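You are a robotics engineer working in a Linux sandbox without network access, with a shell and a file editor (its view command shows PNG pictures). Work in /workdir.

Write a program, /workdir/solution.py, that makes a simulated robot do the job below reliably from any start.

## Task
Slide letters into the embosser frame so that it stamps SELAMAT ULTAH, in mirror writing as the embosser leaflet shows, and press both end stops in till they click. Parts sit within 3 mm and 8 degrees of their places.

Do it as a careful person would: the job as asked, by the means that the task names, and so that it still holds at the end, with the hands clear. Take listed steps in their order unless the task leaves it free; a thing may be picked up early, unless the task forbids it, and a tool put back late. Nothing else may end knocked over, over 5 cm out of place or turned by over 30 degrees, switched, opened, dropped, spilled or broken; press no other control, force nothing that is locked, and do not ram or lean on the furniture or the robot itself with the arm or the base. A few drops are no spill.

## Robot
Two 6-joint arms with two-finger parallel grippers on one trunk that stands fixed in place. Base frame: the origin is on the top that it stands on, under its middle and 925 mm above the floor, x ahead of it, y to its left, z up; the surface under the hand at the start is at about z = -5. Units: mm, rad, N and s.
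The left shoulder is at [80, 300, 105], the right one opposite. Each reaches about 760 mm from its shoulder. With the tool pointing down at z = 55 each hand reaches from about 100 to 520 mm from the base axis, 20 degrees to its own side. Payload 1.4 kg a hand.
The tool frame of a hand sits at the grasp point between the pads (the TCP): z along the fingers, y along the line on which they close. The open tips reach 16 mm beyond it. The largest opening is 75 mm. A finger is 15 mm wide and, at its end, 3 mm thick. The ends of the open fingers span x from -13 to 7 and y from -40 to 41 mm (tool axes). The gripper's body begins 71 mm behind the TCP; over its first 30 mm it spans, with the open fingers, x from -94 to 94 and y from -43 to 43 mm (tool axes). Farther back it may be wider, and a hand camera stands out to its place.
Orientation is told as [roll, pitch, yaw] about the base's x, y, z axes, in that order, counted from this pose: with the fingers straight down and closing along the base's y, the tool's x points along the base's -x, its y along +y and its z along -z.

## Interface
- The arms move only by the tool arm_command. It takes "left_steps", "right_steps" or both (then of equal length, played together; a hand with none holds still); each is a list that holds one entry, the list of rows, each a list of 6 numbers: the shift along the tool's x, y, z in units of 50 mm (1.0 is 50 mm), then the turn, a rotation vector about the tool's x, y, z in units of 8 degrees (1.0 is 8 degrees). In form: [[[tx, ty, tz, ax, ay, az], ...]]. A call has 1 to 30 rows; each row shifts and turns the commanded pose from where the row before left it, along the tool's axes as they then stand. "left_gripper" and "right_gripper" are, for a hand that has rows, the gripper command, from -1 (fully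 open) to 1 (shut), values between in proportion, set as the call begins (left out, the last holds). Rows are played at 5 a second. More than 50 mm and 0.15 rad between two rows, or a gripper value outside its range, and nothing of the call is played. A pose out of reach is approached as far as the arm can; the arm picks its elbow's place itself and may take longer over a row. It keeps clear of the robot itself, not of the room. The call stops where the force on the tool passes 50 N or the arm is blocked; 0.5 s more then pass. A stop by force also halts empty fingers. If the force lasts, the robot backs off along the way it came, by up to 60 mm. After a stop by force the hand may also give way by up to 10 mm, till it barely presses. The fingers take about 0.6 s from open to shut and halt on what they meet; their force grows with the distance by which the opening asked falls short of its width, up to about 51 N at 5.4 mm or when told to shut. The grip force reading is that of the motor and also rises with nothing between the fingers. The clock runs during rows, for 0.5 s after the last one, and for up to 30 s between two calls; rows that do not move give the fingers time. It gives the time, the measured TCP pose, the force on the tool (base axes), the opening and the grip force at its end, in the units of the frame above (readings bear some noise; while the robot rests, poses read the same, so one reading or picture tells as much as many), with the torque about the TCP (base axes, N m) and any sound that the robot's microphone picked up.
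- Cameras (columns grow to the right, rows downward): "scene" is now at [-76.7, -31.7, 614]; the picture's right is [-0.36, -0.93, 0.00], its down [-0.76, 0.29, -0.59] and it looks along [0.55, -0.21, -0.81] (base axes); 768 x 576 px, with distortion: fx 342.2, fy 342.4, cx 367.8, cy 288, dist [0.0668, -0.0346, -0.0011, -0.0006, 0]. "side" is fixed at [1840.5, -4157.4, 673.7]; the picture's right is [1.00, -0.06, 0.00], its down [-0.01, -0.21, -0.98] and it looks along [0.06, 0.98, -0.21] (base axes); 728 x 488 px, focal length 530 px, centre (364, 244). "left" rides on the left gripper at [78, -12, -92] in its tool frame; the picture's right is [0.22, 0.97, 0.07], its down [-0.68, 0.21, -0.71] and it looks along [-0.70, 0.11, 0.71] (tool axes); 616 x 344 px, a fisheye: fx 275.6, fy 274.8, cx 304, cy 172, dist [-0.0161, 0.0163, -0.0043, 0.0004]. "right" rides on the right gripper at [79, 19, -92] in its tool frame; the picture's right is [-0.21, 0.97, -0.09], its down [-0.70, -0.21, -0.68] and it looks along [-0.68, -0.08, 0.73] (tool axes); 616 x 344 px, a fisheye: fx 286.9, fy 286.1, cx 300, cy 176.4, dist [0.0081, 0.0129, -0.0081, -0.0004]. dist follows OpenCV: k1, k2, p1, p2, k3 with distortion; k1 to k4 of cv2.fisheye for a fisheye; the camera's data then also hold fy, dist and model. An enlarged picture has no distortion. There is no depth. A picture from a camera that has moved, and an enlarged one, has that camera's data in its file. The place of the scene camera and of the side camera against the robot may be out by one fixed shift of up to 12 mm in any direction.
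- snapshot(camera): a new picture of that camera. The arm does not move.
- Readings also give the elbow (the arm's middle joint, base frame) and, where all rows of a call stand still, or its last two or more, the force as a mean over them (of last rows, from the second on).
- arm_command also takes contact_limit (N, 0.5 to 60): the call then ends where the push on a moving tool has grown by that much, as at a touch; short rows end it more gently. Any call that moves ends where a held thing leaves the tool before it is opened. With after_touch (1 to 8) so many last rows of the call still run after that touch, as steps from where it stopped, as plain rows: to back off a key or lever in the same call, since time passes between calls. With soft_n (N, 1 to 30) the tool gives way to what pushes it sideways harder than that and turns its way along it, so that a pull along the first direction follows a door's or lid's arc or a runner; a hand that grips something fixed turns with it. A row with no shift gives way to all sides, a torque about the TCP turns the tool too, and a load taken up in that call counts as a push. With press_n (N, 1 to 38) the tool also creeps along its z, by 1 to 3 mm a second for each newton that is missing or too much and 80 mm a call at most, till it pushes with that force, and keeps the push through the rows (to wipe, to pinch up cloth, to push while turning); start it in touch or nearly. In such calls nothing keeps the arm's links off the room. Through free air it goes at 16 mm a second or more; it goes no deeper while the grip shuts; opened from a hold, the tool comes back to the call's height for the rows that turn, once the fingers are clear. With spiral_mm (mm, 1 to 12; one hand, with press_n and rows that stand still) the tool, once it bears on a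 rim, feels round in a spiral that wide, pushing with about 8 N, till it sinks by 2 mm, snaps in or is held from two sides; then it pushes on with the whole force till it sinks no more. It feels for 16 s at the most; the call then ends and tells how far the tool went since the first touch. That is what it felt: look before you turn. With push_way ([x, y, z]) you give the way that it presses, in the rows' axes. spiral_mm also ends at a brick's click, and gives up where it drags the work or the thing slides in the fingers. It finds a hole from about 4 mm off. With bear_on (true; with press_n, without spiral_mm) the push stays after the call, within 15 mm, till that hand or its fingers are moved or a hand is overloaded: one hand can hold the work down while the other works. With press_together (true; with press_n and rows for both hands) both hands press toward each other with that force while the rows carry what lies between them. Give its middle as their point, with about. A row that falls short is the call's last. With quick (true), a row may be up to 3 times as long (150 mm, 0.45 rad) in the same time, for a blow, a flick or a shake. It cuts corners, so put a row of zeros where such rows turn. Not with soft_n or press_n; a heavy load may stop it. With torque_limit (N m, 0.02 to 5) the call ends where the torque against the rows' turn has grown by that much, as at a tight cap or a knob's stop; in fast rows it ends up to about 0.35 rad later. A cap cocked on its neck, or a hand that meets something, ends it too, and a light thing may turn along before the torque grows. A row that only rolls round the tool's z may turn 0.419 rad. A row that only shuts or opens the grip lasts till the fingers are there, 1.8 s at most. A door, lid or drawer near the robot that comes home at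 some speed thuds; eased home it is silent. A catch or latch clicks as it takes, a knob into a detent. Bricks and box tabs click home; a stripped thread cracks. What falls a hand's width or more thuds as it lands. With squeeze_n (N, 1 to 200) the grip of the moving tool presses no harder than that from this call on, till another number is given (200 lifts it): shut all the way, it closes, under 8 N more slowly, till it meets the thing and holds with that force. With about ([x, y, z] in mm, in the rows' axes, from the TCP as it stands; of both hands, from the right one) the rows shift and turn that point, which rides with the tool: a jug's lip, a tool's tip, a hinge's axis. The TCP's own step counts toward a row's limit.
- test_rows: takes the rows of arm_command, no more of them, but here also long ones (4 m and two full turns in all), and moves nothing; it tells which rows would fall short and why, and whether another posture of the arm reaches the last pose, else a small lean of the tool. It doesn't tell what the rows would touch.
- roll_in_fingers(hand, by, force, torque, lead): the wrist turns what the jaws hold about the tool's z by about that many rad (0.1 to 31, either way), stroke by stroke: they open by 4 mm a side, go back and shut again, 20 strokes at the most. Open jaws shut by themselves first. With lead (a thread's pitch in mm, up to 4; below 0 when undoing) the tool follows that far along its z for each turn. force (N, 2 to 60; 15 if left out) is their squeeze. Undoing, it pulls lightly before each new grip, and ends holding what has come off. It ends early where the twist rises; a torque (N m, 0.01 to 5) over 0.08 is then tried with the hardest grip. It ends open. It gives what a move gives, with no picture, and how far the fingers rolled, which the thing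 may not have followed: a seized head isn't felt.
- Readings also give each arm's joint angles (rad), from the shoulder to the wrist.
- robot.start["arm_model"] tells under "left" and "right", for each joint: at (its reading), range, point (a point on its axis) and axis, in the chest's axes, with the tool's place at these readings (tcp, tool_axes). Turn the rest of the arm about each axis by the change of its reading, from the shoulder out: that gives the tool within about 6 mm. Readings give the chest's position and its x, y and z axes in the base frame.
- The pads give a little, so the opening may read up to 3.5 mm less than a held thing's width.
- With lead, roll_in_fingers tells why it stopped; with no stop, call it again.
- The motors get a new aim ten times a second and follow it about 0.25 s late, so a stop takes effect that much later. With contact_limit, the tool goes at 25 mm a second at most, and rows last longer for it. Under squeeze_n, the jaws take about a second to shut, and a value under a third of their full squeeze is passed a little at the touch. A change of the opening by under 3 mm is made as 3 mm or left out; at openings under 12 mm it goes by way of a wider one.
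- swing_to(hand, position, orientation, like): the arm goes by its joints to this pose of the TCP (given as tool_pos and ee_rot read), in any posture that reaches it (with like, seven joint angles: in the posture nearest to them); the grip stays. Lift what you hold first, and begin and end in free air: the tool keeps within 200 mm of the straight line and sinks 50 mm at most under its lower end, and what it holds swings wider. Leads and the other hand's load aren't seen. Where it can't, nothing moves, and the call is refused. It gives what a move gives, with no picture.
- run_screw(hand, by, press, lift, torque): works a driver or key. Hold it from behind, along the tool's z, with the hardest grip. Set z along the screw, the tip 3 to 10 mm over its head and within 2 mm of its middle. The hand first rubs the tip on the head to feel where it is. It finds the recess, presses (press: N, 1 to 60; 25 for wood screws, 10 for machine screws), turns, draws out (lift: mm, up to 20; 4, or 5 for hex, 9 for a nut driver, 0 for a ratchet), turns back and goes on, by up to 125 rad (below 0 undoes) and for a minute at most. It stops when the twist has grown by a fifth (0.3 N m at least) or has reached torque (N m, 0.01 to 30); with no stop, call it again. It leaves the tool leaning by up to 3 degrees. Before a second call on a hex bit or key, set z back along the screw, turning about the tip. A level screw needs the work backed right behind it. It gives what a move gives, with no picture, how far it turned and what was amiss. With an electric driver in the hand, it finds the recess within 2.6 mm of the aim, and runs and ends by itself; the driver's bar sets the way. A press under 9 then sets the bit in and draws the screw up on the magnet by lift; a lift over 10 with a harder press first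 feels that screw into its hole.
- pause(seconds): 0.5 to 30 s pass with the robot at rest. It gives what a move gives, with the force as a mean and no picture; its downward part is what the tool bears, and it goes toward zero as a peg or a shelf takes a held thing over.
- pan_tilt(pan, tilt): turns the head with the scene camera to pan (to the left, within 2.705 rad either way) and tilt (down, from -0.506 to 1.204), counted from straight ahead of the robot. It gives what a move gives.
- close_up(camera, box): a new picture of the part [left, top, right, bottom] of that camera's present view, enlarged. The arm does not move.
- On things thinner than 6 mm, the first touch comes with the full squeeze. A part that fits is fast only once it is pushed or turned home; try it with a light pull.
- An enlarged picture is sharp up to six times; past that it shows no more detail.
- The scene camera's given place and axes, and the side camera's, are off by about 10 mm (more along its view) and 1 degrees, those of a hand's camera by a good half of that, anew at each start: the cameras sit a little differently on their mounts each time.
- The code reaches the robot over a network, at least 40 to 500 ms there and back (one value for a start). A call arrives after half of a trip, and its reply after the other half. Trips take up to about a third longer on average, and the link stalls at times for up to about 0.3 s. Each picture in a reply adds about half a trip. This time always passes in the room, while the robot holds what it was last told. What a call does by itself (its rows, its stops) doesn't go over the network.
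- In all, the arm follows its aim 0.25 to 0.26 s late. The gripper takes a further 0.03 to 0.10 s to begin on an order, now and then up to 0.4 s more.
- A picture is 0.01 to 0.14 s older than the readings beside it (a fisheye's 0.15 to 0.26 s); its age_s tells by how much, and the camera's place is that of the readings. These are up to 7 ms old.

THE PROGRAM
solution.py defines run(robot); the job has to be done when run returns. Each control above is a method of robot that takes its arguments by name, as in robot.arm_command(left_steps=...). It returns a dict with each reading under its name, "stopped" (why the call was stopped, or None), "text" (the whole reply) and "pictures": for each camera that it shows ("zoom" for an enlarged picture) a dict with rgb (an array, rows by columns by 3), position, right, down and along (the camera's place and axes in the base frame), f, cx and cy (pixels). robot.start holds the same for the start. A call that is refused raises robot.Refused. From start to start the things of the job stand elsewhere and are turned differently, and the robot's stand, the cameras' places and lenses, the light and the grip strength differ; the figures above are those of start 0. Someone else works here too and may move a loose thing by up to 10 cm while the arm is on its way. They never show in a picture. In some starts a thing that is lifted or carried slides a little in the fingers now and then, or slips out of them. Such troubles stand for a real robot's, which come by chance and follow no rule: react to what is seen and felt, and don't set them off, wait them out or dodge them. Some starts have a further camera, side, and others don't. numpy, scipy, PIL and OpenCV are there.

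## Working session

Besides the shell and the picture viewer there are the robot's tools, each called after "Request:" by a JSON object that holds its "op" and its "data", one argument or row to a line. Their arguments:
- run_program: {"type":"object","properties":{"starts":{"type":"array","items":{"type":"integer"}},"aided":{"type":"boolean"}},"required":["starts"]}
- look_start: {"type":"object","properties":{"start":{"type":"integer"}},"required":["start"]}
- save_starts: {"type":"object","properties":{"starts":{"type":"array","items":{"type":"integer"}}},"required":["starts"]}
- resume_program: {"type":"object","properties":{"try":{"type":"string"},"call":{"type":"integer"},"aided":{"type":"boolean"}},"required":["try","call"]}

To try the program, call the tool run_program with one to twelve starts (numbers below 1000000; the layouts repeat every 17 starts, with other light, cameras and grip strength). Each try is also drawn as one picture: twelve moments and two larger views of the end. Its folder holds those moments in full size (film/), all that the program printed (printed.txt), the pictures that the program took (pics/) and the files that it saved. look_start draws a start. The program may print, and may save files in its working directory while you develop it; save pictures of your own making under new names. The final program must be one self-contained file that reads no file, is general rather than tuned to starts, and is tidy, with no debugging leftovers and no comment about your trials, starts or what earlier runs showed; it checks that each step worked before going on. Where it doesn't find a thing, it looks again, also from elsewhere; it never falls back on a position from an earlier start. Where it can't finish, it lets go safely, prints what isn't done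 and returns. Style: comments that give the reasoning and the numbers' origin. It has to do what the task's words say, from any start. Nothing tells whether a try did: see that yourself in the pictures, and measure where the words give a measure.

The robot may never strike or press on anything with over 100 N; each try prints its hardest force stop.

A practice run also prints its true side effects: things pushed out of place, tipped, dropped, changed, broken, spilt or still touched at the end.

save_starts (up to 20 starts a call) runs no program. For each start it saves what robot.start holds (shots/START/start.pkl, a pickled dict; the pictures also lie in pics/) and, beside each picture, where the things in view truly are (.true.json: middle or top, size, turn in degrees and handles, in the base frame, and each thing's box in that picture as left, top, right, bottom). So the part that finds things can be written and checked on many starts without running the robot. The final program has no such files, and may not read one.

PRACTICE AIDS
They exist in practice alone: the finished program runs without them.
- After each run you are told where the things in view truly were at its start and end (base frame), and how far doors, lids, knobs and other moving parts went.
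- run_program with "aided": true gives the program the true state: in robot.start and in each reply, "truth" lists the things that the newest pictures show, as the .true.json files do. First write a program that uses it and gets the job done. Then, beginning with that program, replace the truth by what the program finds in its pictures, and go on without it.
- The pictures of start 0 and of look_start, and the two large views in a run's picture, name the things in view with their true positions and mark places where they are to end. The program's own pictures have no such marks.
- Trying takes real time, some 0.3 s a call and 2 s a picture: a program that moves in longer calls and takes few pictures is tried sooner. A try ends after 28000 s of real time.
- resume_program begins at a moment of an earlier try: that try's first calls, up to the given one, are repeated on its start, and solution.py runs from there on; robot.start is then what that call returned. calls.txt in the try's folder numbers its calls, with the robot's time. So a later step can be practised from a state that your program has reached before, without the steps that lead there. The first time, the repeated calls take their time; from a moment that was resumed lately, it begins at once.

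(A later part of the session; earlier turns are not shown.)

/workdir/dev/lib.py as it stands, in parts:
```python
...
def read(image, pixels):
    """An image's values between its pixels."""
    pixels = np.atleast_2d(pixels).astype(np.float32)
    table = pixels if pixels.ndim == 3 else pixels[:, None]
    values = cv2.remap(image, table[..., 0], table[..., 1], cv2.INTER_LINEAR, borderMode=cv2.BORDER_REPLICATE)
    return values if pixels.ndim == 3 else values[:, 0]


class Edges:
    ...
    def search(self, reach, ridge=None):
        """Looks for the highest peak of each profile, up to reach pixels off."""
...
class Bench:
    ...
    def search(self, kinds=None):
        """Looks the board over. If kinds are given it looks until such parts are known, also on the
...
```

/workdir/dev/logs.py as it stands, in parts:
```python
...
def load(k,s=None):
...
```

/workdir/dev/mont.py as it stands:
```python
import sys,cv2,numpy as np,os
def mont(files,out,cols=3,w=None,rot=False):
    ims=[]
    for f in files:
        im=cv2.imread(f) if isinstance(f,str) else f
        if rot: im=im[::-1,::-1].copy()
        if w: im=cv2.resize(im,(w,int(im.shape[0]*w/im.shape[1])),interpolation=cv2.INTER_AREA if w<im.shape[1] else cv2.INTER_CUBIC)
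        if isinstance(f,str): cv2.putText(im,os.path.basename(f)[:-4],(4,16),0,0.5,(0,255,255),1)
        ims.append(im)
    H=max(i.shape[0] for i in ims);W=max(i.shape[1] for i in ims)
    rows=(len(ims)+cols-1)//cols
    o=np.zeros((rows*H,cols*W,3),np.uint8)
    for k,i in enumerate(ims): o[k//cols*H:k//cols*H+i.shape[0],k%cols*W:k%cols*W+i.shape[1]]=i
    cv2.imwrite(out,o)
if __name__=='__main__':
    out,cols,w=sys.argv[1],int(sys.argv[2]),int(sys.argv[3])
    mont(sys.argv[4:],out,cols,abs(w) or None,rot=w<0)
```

View /workdir/view/a.png

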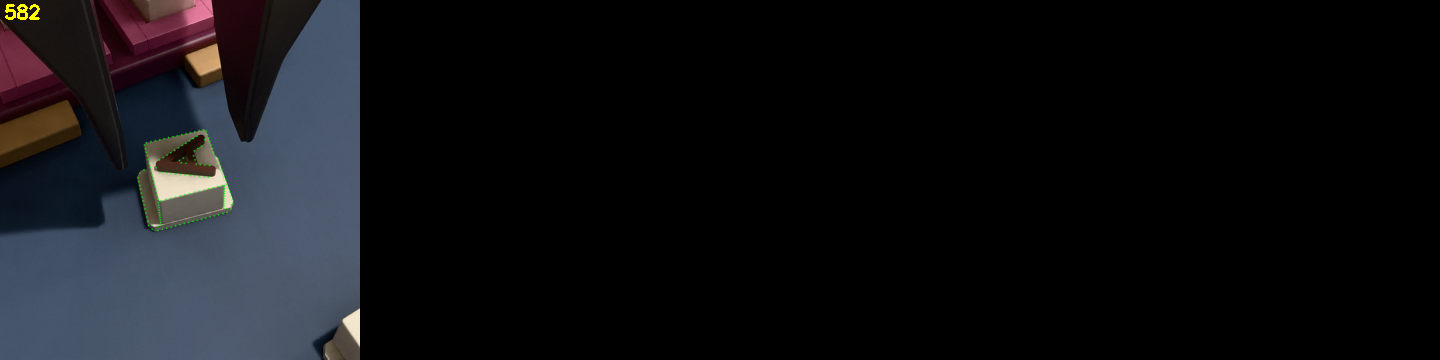

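View /workdir/runs/024_start1002/film.png

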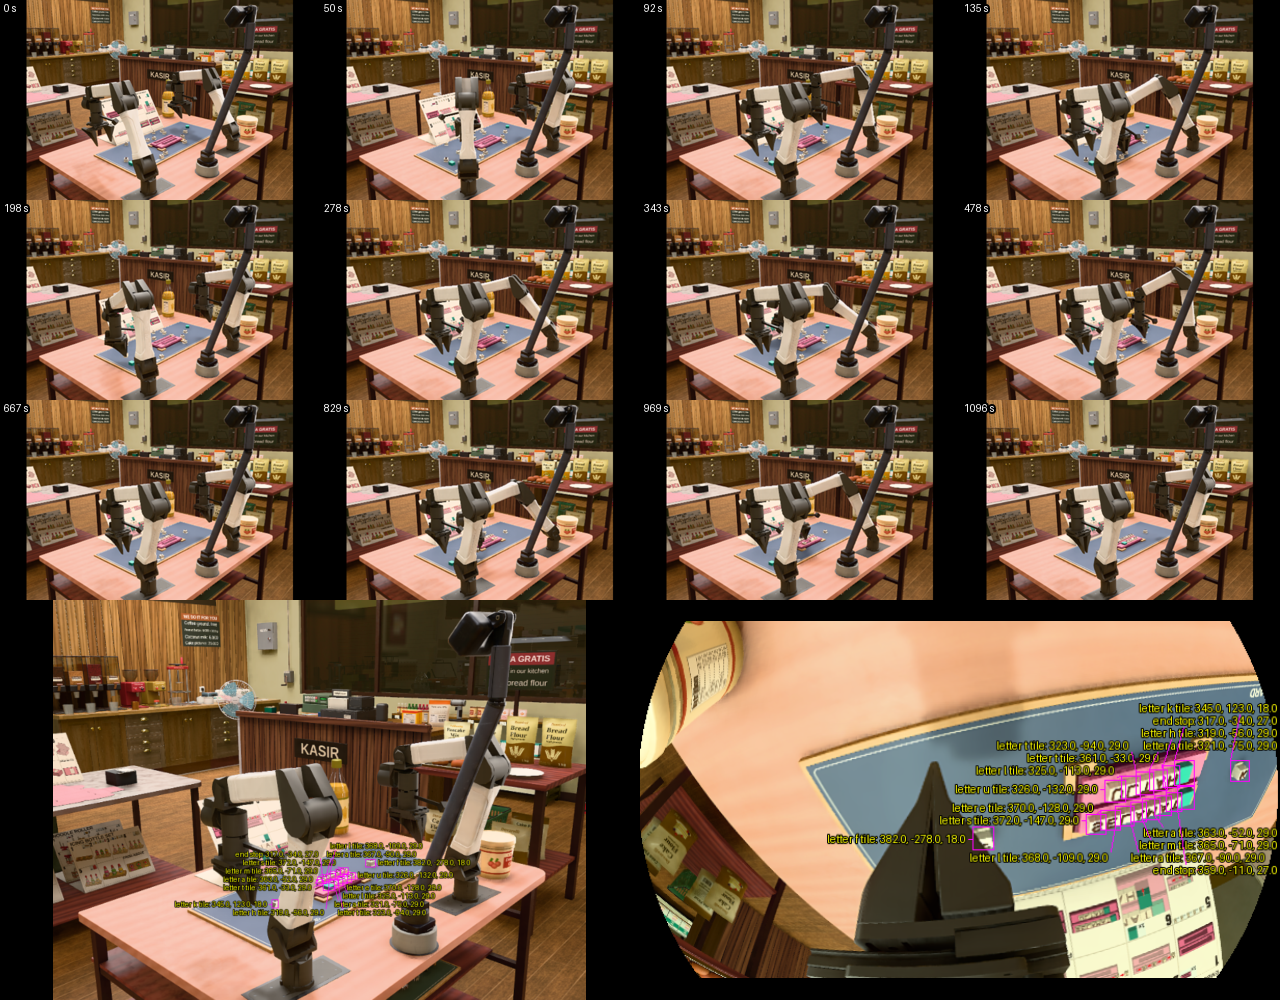

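```bash
cd /workdir/dev; python - <<'E'
import json,glob,cv2,numpy as np
from mont import mont
ims=[]
for d in sorted(glob.glob('/workdir/shots/*'),key=lambda d:int(d.split('/')[-1])):
    f=d+'/pics/000_scene'; c=json.load(open(f+'.json')); j=json.load(open(f+'.true.json')); j=j if isinstance(j,list) else j.get('things',j)
    fr=[t for t in j if t['name']=='embosser frame']
    if not fr: continue
    a=np.radians(fr[0]['yaw']+90); fw=np.array([np.cos(a),np.sin(a),0]); lf=np.array([-fw[1],fw[0],0]); o=np.array(fr[0]['centre'])
    Q=np.array([o+fw*x+lf*y+[0,0,z] for x,y,z in((390,200,270),(390,-200,270),(240,-200,-30),(240,200,-30))])-c['position']
    Q=Q@np.array([c['right'],c['down'],c['along']]).T; px=(Q[:,:2]/Q[:,2:]*c['f']+[c['cx'],c['cy']]).astype(np.float32)
    im=cv2.imread(f+'.png')
    if (px<-20).any(): continue
    w=cv2.warpPerspective(im,cv2.getPerspectiveTransform(px,np.float32([(0,0),(480,0),(480,360),(0,360)])),(480,360),flags=cv2.INTER_CUBIC)
    cv2.putText(w,d.split('/')[-1],(3,18),0,0.7,(0,255,255),2); ims.append((cv2.contourArea(px,True),w))
ims.sort(key=lambda e:-e[0]); print([int(a) for a,_ in ims[:9]])
mont([w for _,w in ims[:9]],'/workdir/view/a.png',3)
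E
grep -n -i -E "gripper" ../runs/024_start1002/calls.txt | head -2 | cut -c1-250; sed -n 100,103p ../runs/024_start1002/calls.txt | cut -c1-250
```

```text
[33667, 9750, 599]
100 173.7 s arm_command
101 175.2 s arm_command
102 176.6 s arm_command
103 178.2 s arm_command
```

View /workdir/view/a.png

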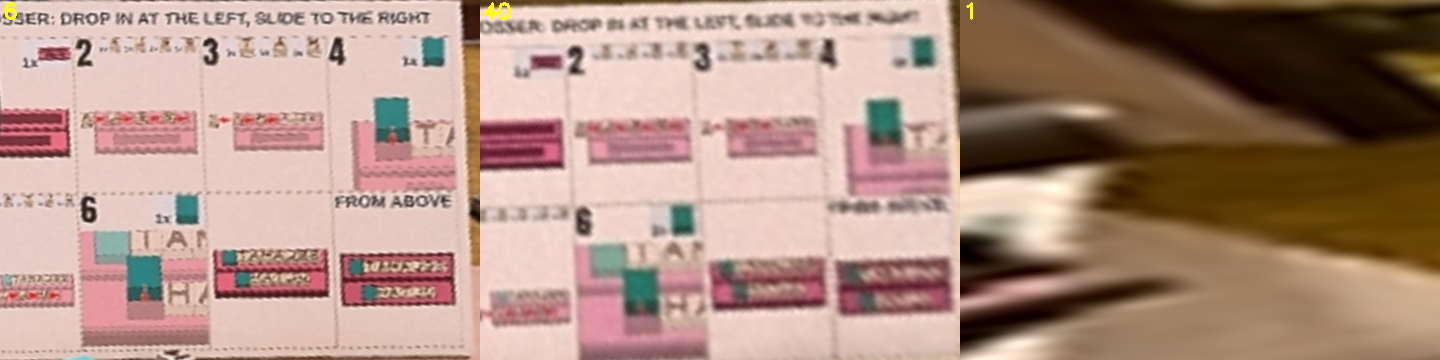

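```bash
cd /workdir/dev; python - <<'E'
import json,glob,cv2,numpy as np
from mont import mont
ims=[]
for d in sorted(glob.glob('/workdir/shots/*'),key=lambda d:int(d.split('/')[-1])):
    T=[]
    for f in glob.glob(d+'/pics/*.true.json'):
        j=json.load(open(f)); T+=j if isinstance(j,list) else j.get('things',j)
    fr=[t for t in T if t['name']=='embosser frame']
    if not fr: continue
    a=np.radians(fr[0]['yaw']+90); fw=np.array([np.cos(a),np.sin(a),0]); lf=np.array([-fw[1],fw[0],0]); o=np.array(fr[0]['centre'])
    v,u=np.mgrid[0:1:140j,0:1:220j]; P=o+fw*(390-150*v)[...,None]+lf*(270-540*u)[...,None]+np.array([0,0,1])*(270-300*v)[...,None]
    best=(0,None)
    for cam in('scene','left','right'):
        f=d+'/pics/000_'+cam; c=json.load(open(f+'.json')); im=cv2.imread(f+'.png')
        Q=(P-c['position'])@np.array([c['right'],c['down'],c['along']]).T; r=np.hypot(Q[...,0],Q[...,1])
        px=(Q[...,:2]*((np.arctan2(r,Q[...,2])/r) if cam!='scene' else 1/Q[...,2])[...,None]*c['f']+[c['cx'],c['cy']]).astype(np.float32)
        w=cv2.remap(im,px,None,cv2.INTER_CUBIC); s=(w.min(2)>110).mean()*min(1,np.ptp(px[...,0])/200)
        if s>best[0]: best=(s,w)
    w=best[1]; cv2.putText(w,d.split('/')[-1],(3,14),0,0.5,(0,0,255),2); ims.append(best)
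ims.sort(key=lambda e:-e[0]); mont([w for _,w in ims[:35]],'/workdir/view/a.png',7)
E
```

```text
(no output)
```

View /workdir/view/a.png

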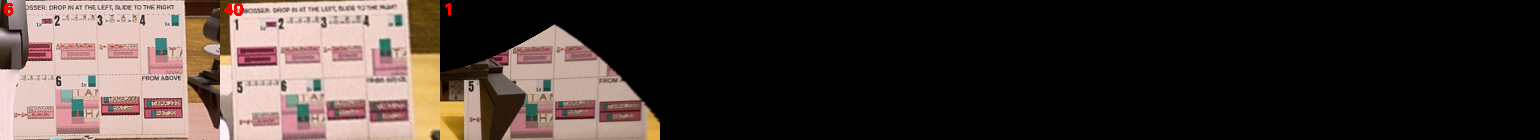

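```bash
cd /workdir/dev; python - <<'E'
import json,glob,cv2,re,numpy as np
from mont import mont
ims=[]; B={}
for f in sorted(glob.glob('/workdir/runs/0[12]*_start*/dev.txt')):
    m=re.search(r'board \[(.*?)\] (\S+)',open(f).read())
    if m: B[int(re.search(r'start(\d+)',f)[1])%17]=np.array(m[1].split(),float),float(m[2])
for d in glob.glob('/workdir/shots/*'):
    st=int(d.split('/')[-1])
    if st%17 not in B: continue
    o,yaw=B[st%17]; a=np.radians(yaw+90); fw=np.array([np.cos(a),np.sin(a),0]); lf=np.array([-fw[1],fw[0],0])
    v,u=np.mgrid[0:1:140j,0:1:220j]; P=o+fw*(390-150*v)[...,None]+lf*(270-540*u)[...,None]+np.array([0,0,1])*(280-300*v)[...,None]
    best=(0,None)
    for cam in('scene','left','right'):
        f=d+'/pics/000_'+cam; c=json.load(open(f+'.json')); im=cv2.imread(f+'.png')
        Q=(P-c['position'])@np.array([c['right'],c['down'],c['along']]).T; r=np.hypot(Q[...,0],Q[...,1])
        px=(Q[...,:2]*((np.arctan2(r,Q[...,2])/r) if cam!='scene' else 1/Q[...,2])[...,None]*c['f']+[c['cx'],c['cy']]).astype(np.float32)
        w=cv2.remap(im,px,None,cv2.INTER_CUBIC); s=(w.min(2)>110).mean()*min(1,np.ptp(px[...,0])/250)**2
        if s>best[0]: best=(s,w)
    w=best[1]; cv2.putText(w,str(st),(3,14),0,0.5,(0,0,255),2); ims.append(best)
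ims.sort(key=lambda e:-e[0]); mont([w for _,w in ims[:35]],'/workdir/view/a.png',7)
E
```

```text
(no output)
```

View /workdir/view/a.png

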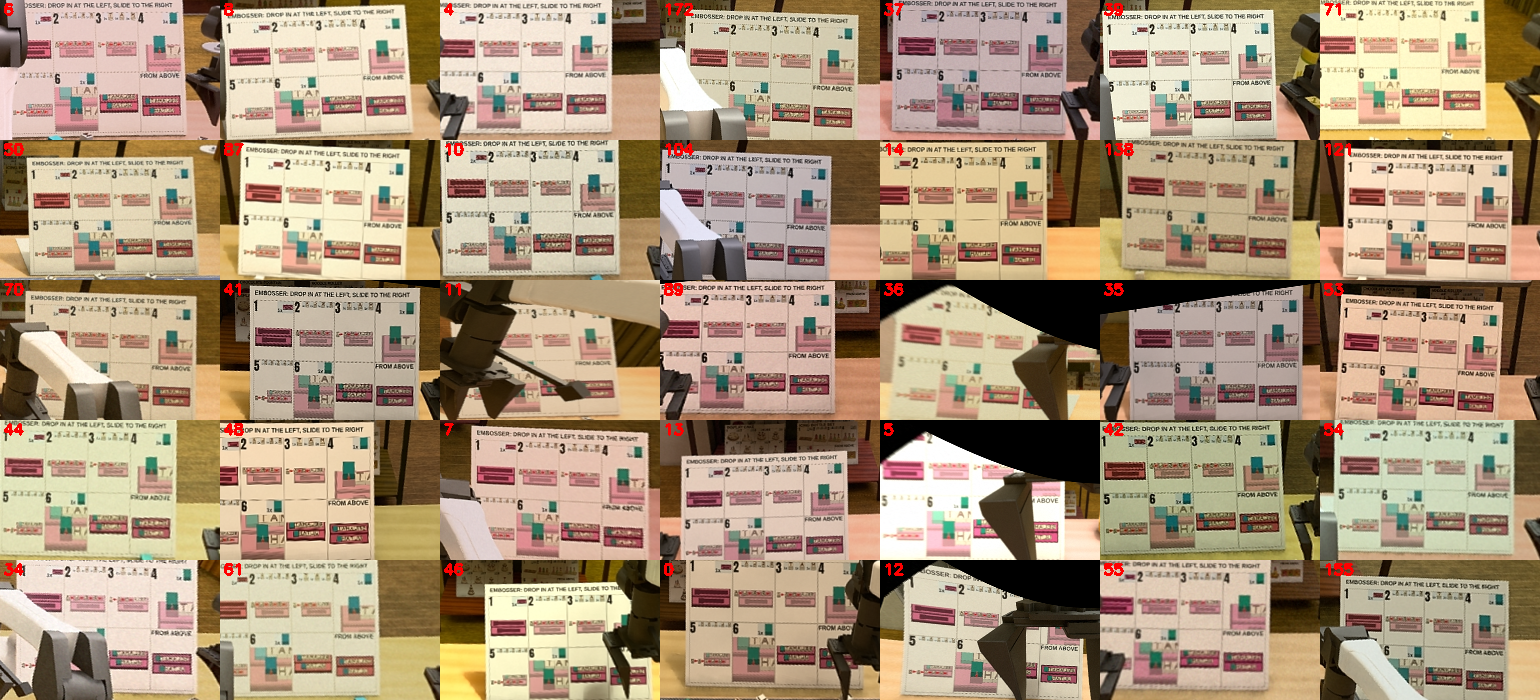

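```bash
cd /workdir && md5sum solution.py dev/old/solution_024.py && wc -l solution.py && python -c "import ast;ast.parse(open('solution.py').read());print('ok')"
```

```text
df5dff36a68dbb234f3adb62d2eda046  solution.py
df5dff36a68dbb234f3adb62d2eda046  dev/old/solution_024.py
2068 solution.py
ok
```

Request:
{"op": "run_program", "data": {
  "starts": [1009,1010,1011,1012,1013,1014,1015,1016,1017]
}}

```text
start 1009: the program ran to its end; ended at 856 s after 587 calls; force stops 0; side effects: none; picture: runs/025_start1009/film.png
truly, at the start (base frame, mm): letter s tile middle [298.0, -449.0, 17.0], turned 52.0 degrees; letter l tile middle [384.0, -285.0, 17.0], turned -52.0 degrees; letter a tile middle [487.0, -315.0, 17.0], turned 163.0 degrees; letter m tile middle [515.0, -50.0, 17.0], turned 23.0 degrees; letter a tile middle [431.0, -215.0, 17.0], turned -19.0 degrees; letter t tile middle [261.0, -367.0, 17.0], turned 16.0 degrees; letter u tile middle [414.0, -42.0, 17.0], turned 10.0 degrees; letter a tile middle [216.0, -377.0, 17.0], turned 38.0 degrees; letter l tile middle [282.0, 142.0, 17.0], turned 82.0 degrees; letter t tile middle [430.0, -148.0, 17.0], turned -33.0 degrees; letter h tile middle [414.0, -107.0, 17.0], turned -33.0 degrees; end stop middle [505.0, 29.0, 15.0], turned 21.0 degrees; end stop middle [443.0, 130.0, 15.0], turned 25.0 degrees; letter f tile middle [351.0, -328.0, 17.0], turned -91.0 degrees; embosser frame middle [335.0, -115.0, 16.0], turned -91.0 degrees; embosser board middle [366.0, -116.0, 4.0], turned -91.0 degrees
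truly, at the end (base frame, mm): letter s tile middle [356.0, -190.0, 30.0], turned -91.0 degrees; letter e tile middle [356.0, -170.0, 30.0], turned -91.0 degrees; letter l tile middle [310.0, -149.0, 30.0], turned -91.0 degrees; letter a tile middle [357.0, -130.0, 30.0], turned -91.0 degrees; letter m tile middle [358.0, -109.0, 30.0], turned -91.0 degrees; letter a tile middle [358.0, -89.0, 30.0], turned -91.0 degrees; letter t tile middle [358.0, -69.0, 30.0], turned -91.0 degrees; letter u tile middle [310.0, -169.0, 30.0], turned -91.0 degrees; letter a tile middle [311.0, -108.0, 30.0], turned -91.0 degrees; letter l tile middle [357.0, -150.0, 30.0], turned -91.0 degrees; letter t tile middle [311.0, -129.0, 30.0], turned -91.0 degrees; letter h tile middle [311.0, -88.0, 30.0], turned 89.0 degrees; end stop middle [312.0, -65.0, 28.0], turned 89.0 degrees; end stop middle [359.0, -46.0, 28.0], turned -92.0 degrees; letter f tile middle [351.0, -328.0, 17.0], turned -91.0 degrees; embosser frame middle [334.0, -115.0, 16.0], turned -91.0 degrees
All letters are set and both end stops have clicked.

start 1010: the program ran to its end; ended at 793 s after 601 calls; force stops 0; side effects: none; picture: runs/025_start1010/film.png
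truly, at the start (base frame, mm): letter s tile middle [401.0, -360.0, 12.0], turned 81.0 degrees; letter e tile middle [370.0, -202.0, 12.0], turned -32.0 degrees; letter l tile middle [438.0, 173.0, 12.0], turned 175.0 degrees; letter a tile middle [486.0, -190.0, 12.0], turned -90.0 degrees; letter a tile middle [435.0, -141.0, 12.0], turned -143.0 degrees; letter t tile middle [274.0, -103.0, 12.0], turned 89.0 degrees; letter u tile middle [438.0, 100.0, 12.0], turned -3.0 degrees; letter a tile middle [430.0, -54.0, 12.0], turned 10.0 degrees; letter l tile middle [301.0, -285.0, 12.0], turned -39.0 degrees; letter t tile middle [496.0, 19.0, 12.0], turned 1.0 degrees; letter h tile middle [270.0, -140.0, 12.0], turned -5.0 degrees; end stop middle [530.0, -172.0, 10.0], turned -47.0 degrees; end stop middle [538.0, -237.0, 10.0], turned 31.0 degrees; letter f tile middle [385.0, -269.0, 12.0], turned -86.0 degrees; letter k tile middle [360.0, 120.0, 12.0], turned -86.0 degrees; embosser frame middle [354.0, -76.0, 11.0], turned -86.0 degrees
truly, at the end (base frame, mm): letter s tile middle [378.0, -141.0, 24.0], turned 94.0 degrees; letter e tile middle [377.0, -123.0, 24.0], turned -86.0 degrees; letter l tile middle [333.0, -108.0, 24.0], turned -86.0 degrees; letter a tile middle [372.0, -49.0, 24.0], turned -86.0 degrees; letter m tile middle [374.0, -67.0, 24.0], turned -86.0 degrees; letter a tile middle [374.0, -86.0, 24.0], turned -86.0 degrees; letter t tile middle [332.0, -89.0, 24.0], turned -86.0 degrees; letter u tile middle [334.0, -126.0, 24.0], turned -86.0 degrees; letter a tile middle [331.0, -71.0, 24.0], turned -86.0 degrees; letter l tile middle [376.0, -104.0, 24.0], turned -86.0 degrees; letter t tile middle [371.0, -30.0, 24.0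], turned -86.0 degrees; letter h tile middle [330.0, -52.0, 24.0], turned 94.0 degrees; end stop middle [329.0, -31.0, 22.0], turned 94.0 degrees; end stop middle [370.0, -10.0, 22.0], turned 94.0 degrees; letter f tile middle [385.0, -269.0, 12.0], turned -86.0 degrees; letter k tile middle [360.0, 120.0, 12.0], turned -86.0 degrees
All letters are set and both end stops have clicked.

start 1011: the program ran to its end; ended at 755 s after 528 calls; force stops 0; side effects: none; picture: runs/025_start1011/film.png
truly, at the start (base frame, mm): letter s tile middle [401.0, 36.0, 17.0], turned -92.0 degrees; letter e tile middle [446.0, 31.0, 17.0], turned 112.0 degrees; letter l tile middle [406.0, -143.0, 17.0], turned 50.0 degrees; letter a tile middle [487.0, -93.0, 17.0], turned -144.0 degrees; letter m tile middle [400.0, -76.0, 17.0], turned 112.0 degrees; letter a tile middle [201.0, 85.0, 17.0], turned -179.0 degrees; letter t tile middle [442.0, -281.0, 17.0], turned -113.0 degrees; letter u tile middle [489.0, -265.0, 17.0], turned -165.0 degrees; letter a tile middle [482.0, 101.0, 17.0], turned -19.0 degrees; letter l tile middle [287.0, -415.0, 17.0], turned 159.0 degrees; letter t tile middle [465.0, 183.0, 17.0], turned -24.0 degrees; letter h tile middle [234.0, -4.0, 17.0], turned 29.0 degrees; end stop middle [304.0, 197.0, 16.0], turned 68.0 degrees; end stop middle [187.0, -251.0, 16.0], turned -78.0 degrees; letter f tile middle [332.0, -302.0, 17.0], turned -91.0 degrees; letter k tile middle [342.0, 139.0, 17.0], turned -91.0 degrees
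truly, at the end (base frame, mm): letter s tile middle [337.0, -158.0, 29.0], turned 89.0 degrees; letter e tile middle [338.0, -137.0, 29.0], turned -91.0 degrees; letter l tile middle [290.0, -115.0, 29.0], turned -91.0 degrees; letter a tile middle [340.0, -53.0, 29.0], turned -91.0 degrees; letter m tile middle [339.0, -74.0, 29.0], turned -91.0 degrees; letter a tile middle [339.0, -95.0, 29.0], turned -91.0 degrees; letter t tile middle [340.0, -32.0, 29.0], turned -91.0 degrees; letter u tile middle [290.0, -136.0, 29.0], turned -91.0 degrees; letter a tile middle [291.0, -73.0, 29.0], turned -91.0 degrees; letter l tile middle [338.0, -116.0, 29.0], turned -91.0 degrees; letter t tile middle [291.0, -94.0, 29.0], turned -91.0 degrees; letter h tile middle [292.0, -52.0, 29.0], turned 89.0 degrees; end stop middle [292.0, -28.0, 27.0], turned -91.0 degrees; end stop middle [341.0, -8.0, 27.0], turned -91.0 degrees; letter f tile middle [332.0, -302.0, 17.0], turned -91.0 degrees; letter k tile middle [342.0, 139.0, 17.0], turned -91.0 degrees
All letters are set and both end stops have clicked.

start 1012: the program ran to its end; ended at 692 s after 542 calls; force stops 0; side effects: none; picture: runs/025_start1012/film.png
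truly, at the start (base frame, mm): letter s tile middle [446.0, -31.0, 15.0], turned 140.0 degrees; letter e tile middle [479.0, -206.0, 15.0], turned 176.0 degrees; letter l tile middle [413.0, -79.0, 15.0], turned -94.0 degrees; letter a tile middle [202.0, -358.0, 15.0], turned 176.0 degrees; letter m tile middle [423.0, -434.0, 15.0], turned 158.0 degrees; letter a tile middle [478.0, 84.0, 15.0], turned -63.0 degrees; letter t tile middle [267.0, -440.0, 15.0], turned 124.0 degrees; letter u tile middle [484.0, 22.0, 15.0], turned 176.0 degrees; letter a tile middle [456.0, -107.0, 15.0], turned 25.0 degrees; letter l tile middle [230.0, -26.0, 15.0], turned -51.0 degrees; letter t tile middle [205.0, -197.0, 15.0], turned -17.0 degrees; letter h tile middle [503.0, -124.0, 15.0], turned -146.0 degrees; end stop middle [405.0, -227.0, 13.0], turned -4.0 degrees; end stop middle [381.0, -282.0, 13.0], turned 125.0 degrees; letter f tile middle [327.0, -361.0, 15.0], turned -96.0 degrees; embosser board middle [358.0, -163.0, 4.0], turned -96.0 degrees
truly, at the end (base frame, mm): letter s tile middle [343.0, -231.0, 26.0], turned -96.0 degrees; letter e tile middle [345.0, -212.0, 26.0], turned -96.0 degrees; letter l tile middle [303.0, -189.0, 26.0], turned -96.0 degrees; letter a tile middle [349.0, -174.0, 26.0], turned -96.0 degrees; letter m tile middle [351.0, -155.0, 26.0], turned -96.0 degrees; letter a tile middle [307.0, -151.0, 26.0], turned -96.0 degrees; letter t tile middle [355.0, -117.0, 26.0], turned -96.0 degrees; letter u tile middle [302.0, -208.0, 26.0], turned -96.0 degrees; letter a tile middle [353.0, -136.0, 26.0], turned -96.0 degrees; letter l tile middle [347.0, -193.0, 26.0], turned -96.0 degrees; letter t tile middle [306.0, -170.0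, 26.0], turned -96.0 degrees; letter h tile middle [309.0, -132.0, 26.0], turned -96.0 degrees; end stop middle [357.0, -96.0, 24.0], turned 84.0 degrees; end stop middle [312.0, -110.0, 24.0], turned -96.0 degrees; letter f tile middle [327.0, -361.0, 15.0], turned -96.0 degrees; embosser frame middle [329.0, -159.0, 14.0], turned -96.0 degrees
All letters are set and both end stops have clicked.

start 1013: the program ran to its end; ended at 849 s after 634 calls; force stops 0; side effects: none; picture: runs/025_start1013/film.png
truly, at the start (base frame, mm): letter s tile middle [496.0, -183.0, 15.0], turned -24.0 degrees; letter e tile middle [445.0, 14.0, 15.0], turned 14.0 degrees; letter l tile middle [380.0, -215.0, 15.0], turned -110.0 degrees; letter a tile middle [526.0, 89.0, 15.0], turned -15.0 degrees; letter m tile middle [530.0, -96.0, 15.0], turned -23.0 degrees; letter a tile middle [481.0, 33.0, 15.0], turned -4.0 degrees; letter t tile middle [254.0, 162.0, 15.0], turned -48.0 degrees; letter u tile middle [365.0, 223.0, 15.0], turned -12.0 degrees; letter a tile middle [485.0, -38.0, 15.0], turned 71.0 degrees; letter l tile middle [253.0, -110.0, 15.0], turned 12.0 degrees; letter t tile middle [302.0, -320.0, 15.0], turned -149.0 degrees; letter h tile middle [263.0, -175.0, 15.0], turned -16.0 degrees; end stop middle [497.0, -274.0, 13.0], turned -136.0 degrees; end stop middle [585.0, -173.0, 2.0], turned 25.0 degrees; letter f tile middle [400.0, -297.0, 15.0], turned -84.0 degrees; letter k tile middle [360.0, 111.0, 15.0], turned -84.0 degrees
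truly, at the end (base frame, mm): letter s tile middle [389.0, -164.0, 28.0], turned 96.0 degrees; letter e tile middle [387.0, -144.0, 28.0], turned -84.0 degrees; letter l tile middle [386.0, -125.0, 28.0], turned -84.0 degrees; letter a tile middle [379.0, -67.0, 28.0], turned -84.0 degrees; letter m tile middle [381.0, -86.0, 28.0], turned -84.0 degrees; letter a tile middle [383.0, -105.0, 28.0], turned -84.0 degrees; letter t tile middle [338.0, -110.0, 28.0], turned -84.0 degrees; letter u tile middle [342.0, -149.0, 28.0], turned -84.0 degrees; letter a tile middle [337.0, -90.0, 28.0], turned -84.0 degrees; letter l tile middle [341.0, -129.0, 28.0], turned -84.0 degrees; letter t tile middle [377.0, -47.0, 28.0], turned -84.0 degrees; letter h tile middle [335.0, -71.0, 28.0], turned 96.0 degrees; end stop middle [376.0, -25.0, 27.0], turned -85.0 degrees; end stop middle [333.0, -49.0, 27.0], turned 96.0 degrees; letter f tile middle [400.0, -297.0, 15.0], turned -84.0 degrees; letter k tile middle [360.0, 111.0, 15.0], turned -84.0 degrees
Trying again: the left hand is held 8 mm off its aim.
All letters are set and both end stops have clicked.

start 1014: the program ran to its end; ended at 883 s after 599 calls; force stops 0; side effects: none; picture: runs/025_start1014/film.png
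truly, at the start (base frame, mm): letter s tile middle [305.0, -192.0, 10.0], turned -122.0 degrees; letter e tile middle [453.0, -134.0, 10.0], turned 147.0 degrees; letter l tile middle [252.0, -152.0, 10.0], turned 35.0 degrees; letter a tile middle [263.0, -195.0, 10.0], turned -32.0 degrees; letter m tile middle [418.0, 179.0, 10.0], turned -139.0 degrees; letter a tile middle [270.0, -252.0, 10.0], turned 165.0 degrees; letter t tile middle [498.0, -112.0, 10.0], turned -1.0 degrees; letter u tile middle [352.0, -322.0, 10.0], turned -29.0 degrees; letter a tile middle [425.0, -268.0, 10.0], turned 24.0 degrees; letter l tile middle [267.0, 146.0, 10.0], turned 7.0 degrees; letter t tile middle [405.0, 59.0, 10.0], turned 42.0 degrees; letter h tile middle [475.0, -21.0, 10.0], turned -168.0 degrees; end stop middle [466.0, -266.0, 8.0], turned 27.0 degrees; end stop middle [468.0, 59.0, 8.0], turned 87.0 degrees; letter f tile middle [344.0, -250.0, 10.0], turned -88.0 degrees; letter k tile middle [332.0, 129.0, 10.0], turned -88.0 degrees
truly, at the end (base frame, mm): letter s tile middle [342.0, -126.0, 20.0], turned -88.0 degrees; letter e tile middle [341.0, -108.0, 20.0], turned -88.0 degrees; letter l tile middle [299.0, -91.0, 20.0], turned -88.0 degrees; letter a tile middle [338.0, -36.0, 20.0], turned -88.0 degrees; letter m tile middle [339.0, -54.0, 20.0], turned -88.0 degrees; letter a tile middle [340.0, -72.0, 20.0], turned -88.0 degrees; letter t tile middle [299.0, -73.0, 20.0], turned -88.0 degrees; letter u tile middle [300.0, -109.0, 20.0], turned -88.0 degrees; letter a tile middle [298.0, -55.0, 20.0], turned -88.0 degrees; letter l tile middle [340.0, -90.0, 20.0], turned -88.0 degrees; letter t tile middle [338.0, -18.0, 20.0], turned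 -88.0 degrees; letter h tile middle [297.0, -37.0, 20.0], turned -88.0 degrees; end stop middle [337.0, 3.0, 19.0], turned 92.0 degrees; end stop middle [296.0, -16.0, 19.0], turned 91.0 degrees; letter f tile middle [344.0, -249.0, 10.0], turned -88.0 degrees; paperback middle [194.0, 474.0, 76.0], turned 8.0 degrees
All letters are set and both end stops have clicked.

start 1015: the program ran to its end; ended at 905 s after 559 calls; force stops 0; side effects: none; picture: runs/025_start1015/film.png
truly, at the start (base frame, mm): letter s tile middle [432.0, 65.0, 10.0], turned 54.0 degrees; letter e tile middle [360.0, 36.0, 10.0], turned -70.0 degrees; letter l tile middle [341.0, -436.0, 10.0], turned -42.0 degrees; letter a tile middle [211.0, -164.0, 10.0], turned 69.0 degrees; letter m tile middle [324.0, -288.0, 10.0], turned 159.0 degrees; letter a tile middle [195.0, -127.0, 10.0], turned 150.0 degrees; letter t tile middle [338.0, -18.0, 10.0], turned -179.0 degrees; letter u tile middle [401.0, 22.0, 10.0], turned -161.0 degrees; letter a tile middle [435.0, -311.0, 10.0], turned 72.0 degrees; letter l tile middle [431.0, 114.0, 10.0], turned 40.0 degrees; letter t tile middle [256.0, 168.0, 10.0], turned -67.0 degrees; letter h tile middle [181.0, -305.0, 10.0], turned 144.0 degrees; end stop middle [421.0, -154.0, 9.0], turned 69.0 degrees; end stop middle [436.0, -54.0, 9.0], turned -110.0 degrees; letter f tile middle [290.0, -305.0, 10.0], turned -92.0 degrees; embosser leaflet middle [573.0, -171.0, 108.0], turned -91.0 degrees
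truly, at the end (base frame, mm): letter s tile middle [296.0, -188.0, 20.0], turned -92.0 degrees; letter e tile middle [297.0, -170.0, 20.0], turned -92.0 degrees; letter l tile middle [258.0, -153.0, 20.0], turned -92.0 degrees; letter a tile middle [260.0, -119.0, 20.0], turned -92.0 degrees; letter m tile middle [299.0, -119.0, 20.0], turned -92.0 degrees; letter a tile middle [299.0, -102.0, 20.0], turned -92.0 degrees; letter t tile middle [259.0, -136.0, 20.0], turned -92.0 degrees; letter u tile middle [258.0, -170.0, 20.0], turned -92.0 degrees; letter a tile middle [298.0, -136.0, 20.0], turned -92.0 degrees; letter l tile middle [298.0, -153.0, 20.0], turned -92.0 degrees; letter t tile middle [300.0, -85.0, 20.0], turned -93.0 degrees; letter h tile middle [260.0, -102.0, 20.0], turned 88.0 degrees; end stop middle [300.0, -67.0, 19.0], turned 88.0 degrees; end stop middle [261.0, -82.0, 19.0], turned -92.0 degrees; letter f tile middle [290.0, -305.0, 10.0], turned -92.0 degrees; embosser frame middle [279.0, -125.0, 9.0], turned -92.0 degrees
All letters are set and both end stops have clicked.

start 1016: the program ran to its end; ended at 818 s after 573 calls; force stops 0; side effects: none; picture: runs/025_start1016/film.png
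truly, at the start (base frame, mm): letter s tile middle [441.0, -61.0, 17.0], turned 75.0 degrees; letter e tile middle [495.0, -122.0, 17.0], turned -170.0 degrees; letter l tile middle [498.0, 344.0, 17.0], turned -121.0 degrees; letter a tile middle [486.0, -161.0, 17.0], turned 131.0 degrees; letter m tile middle [264.0, -187.0, 17.0], turned 107.0 degrees; letter a tile middle [440.0, 56.0, 17.0], turned -174.0 degrees; letter t tile middle [519.0, 190.0, 17.0], turned 166.0 degrees; letter u tile middle [272.0, 181.0, 17.0], turned -50.0 degrees; letter a tile middle [345.0, -68.0, 17.0], turned 73.0 degrees; letter l tile middle [505.0, -45.0, 17.0], turned 11.0 degrees; letter t tile middle [255.0, 43.0, 17.0], turned 80.0 degrees; letter h tile middle [325.0, 327.0, 17.0], turned 114.0 degrees; end stop middle [423.0, -180.0, 15.0], turned 15.0 degrees; end stop middle [511.0, 133.0, 15.0], turned 47.0 degrees; letter k tile middle [391.0, 255.0, 17.0], turned -94.0 degrees; letter f tile middle [360.0, -129.0, 17.0], turned -94.0 degrees
truly, at the end (base frame, mm): letter s tile middle [372.0, -4.0, 27.0], turned 85.0 degrees; letter e tile middle [374.0, 14.0, 27.0], turned -95.0 degrees; letter l tile middle [375.0, 33.0, 27.0], turned -95.0 degrees; letter a tile middle [377.0, 51.0, 27.0], turned -95.0 degrees; letter m tile middle [378.0, 69.0, 27.0], turned -95.0 degrees; letter a tile middle [380.0, 88.0, 27.0], turned -94.0 degrees; letter t tile middle [335.0, 54.0, 27.0], turned -94.0 degrees; letter u tile middle [332.0, 17.0, 27.0], turned -94.0 degrees; letter a tile middle [336.0, 72.0, 27.0], turned -94.0 degrees; letter l tile middle [333.0, 36.0, 27.0], turned -94.0 degrees; letter t tile middle [381.0, 106.0, 27.0], turned -95.0 degrees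; letter h tile middle [337.0, 91.0, 27.0], turned 86.0 degrees; end stop middle [339.0, 111.0, 25.0], turned 86.0 degrees; end stop middle [382.0, 127.0, 25.0], turned 84.0 degrees; letter k tile middle [391.0, 255.0, 17.0], turned -94.0 degrees; letter f tile middle [360.0, -129.0, 17.0], turned -94.0 degrees
All letters are set and both end stops have clicked.

start 1017: the program ran to its end; ended at 971 s after 591 calls; force stops 0; side effects: none; picture: runs/025_start1017/film.png
truly, at the start (base frame, mm): letter s tile middle [451.0, 0.0, 20.0], turned 133.0 degrees; letter e tile middle [325.0, -282.0, 20.0], turned -58.0 degrees; letter l tile middle [504.0, -192.0, 20.0], turned 61.0 degrees; letter a tile middle [254.0, 293.0, 20.0], turned -93.0 degrees; letter m tile middle [403.0, 350.0, 20.0], turned -148.0 degrees; letter a tile middle [547.0, 190.0, 20.0], turned -90.0 degrees; letter t tile middle [396.0, -310.0, 20.0], turned 100.0 degrees; letter u tile middle [266.0, -246.0, 20.0], turned 53.0 degrees; letter a tile middle [287.0, 19.0, 20.0], turned 166.0 degrees; letter l tile middle [456.0, 140.0, 20.0], turned -55.0 degrees; letter t tile middle [355.0, -156.0, 20.0], turned -85.0 degrees; letter h tile middle [536.0, 59.0, 20.0], turned 153.0 degrees; end stop middle [524.0, 139.0, 18.0], turned -139.0 degrees; end stop middle [498.0, -63.0, 18.0], turned -88.0 degrees; letter k tile middle [387.0, 235.0, 20.0], turned -90.0 degrees; letter f tile middle [386.0, -193.0, 20.0], turned -90.0 degrees
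truly, at the end (base frame, mm): letter s tile middle [389.0, -53.0, 33.0], turned 90.0 degrees; letter e tile middle [388.0, -33.0, 33.0], turned -90.0 degrees; letter l tile middle [342.0, -12.0, 33.0], turned -90.0 degrees; letter a tile middle [389.0, 8.0, 33.0], turned -90.0 degrees; letter m tile middle [389.0, 28.0, 33.0], turned -90.0 degrees; letter a tile middle [342.0, 28.0, 33.0], turned -90.0 degrees; letter t tile middle [389.0, 69.0, 33.0], turned -90.0 degrees; letter u tile middle [342.0, -33.0, 33.0], turned -90.0 degrees; letter a tile middle [389.0, 48.0, 33.0], turned -90.0 degrees; letter l tile middle [389.0, -13.0, 33.0], turned -90.0 degrees; letter t tile middle [342.0, 8.0, 33.0], turned -90.0 degrees; letter h tile middle [342.0, 49.0, 33.0], turned 90.0 degrees; end stop middle [389.0, 92.0, 31.0], turned 90.0 degrees; end stop middle [342.0, 72.0, 31.0], turned -90.0 degrees; letter k tile middle [387.0, 235.0, 20.0], turned -90.0 degrees; letter f tile middle [386.0, -193.0, 20.0], turned -90.0 degrees
All letters are set and both end stops have clicked.
```

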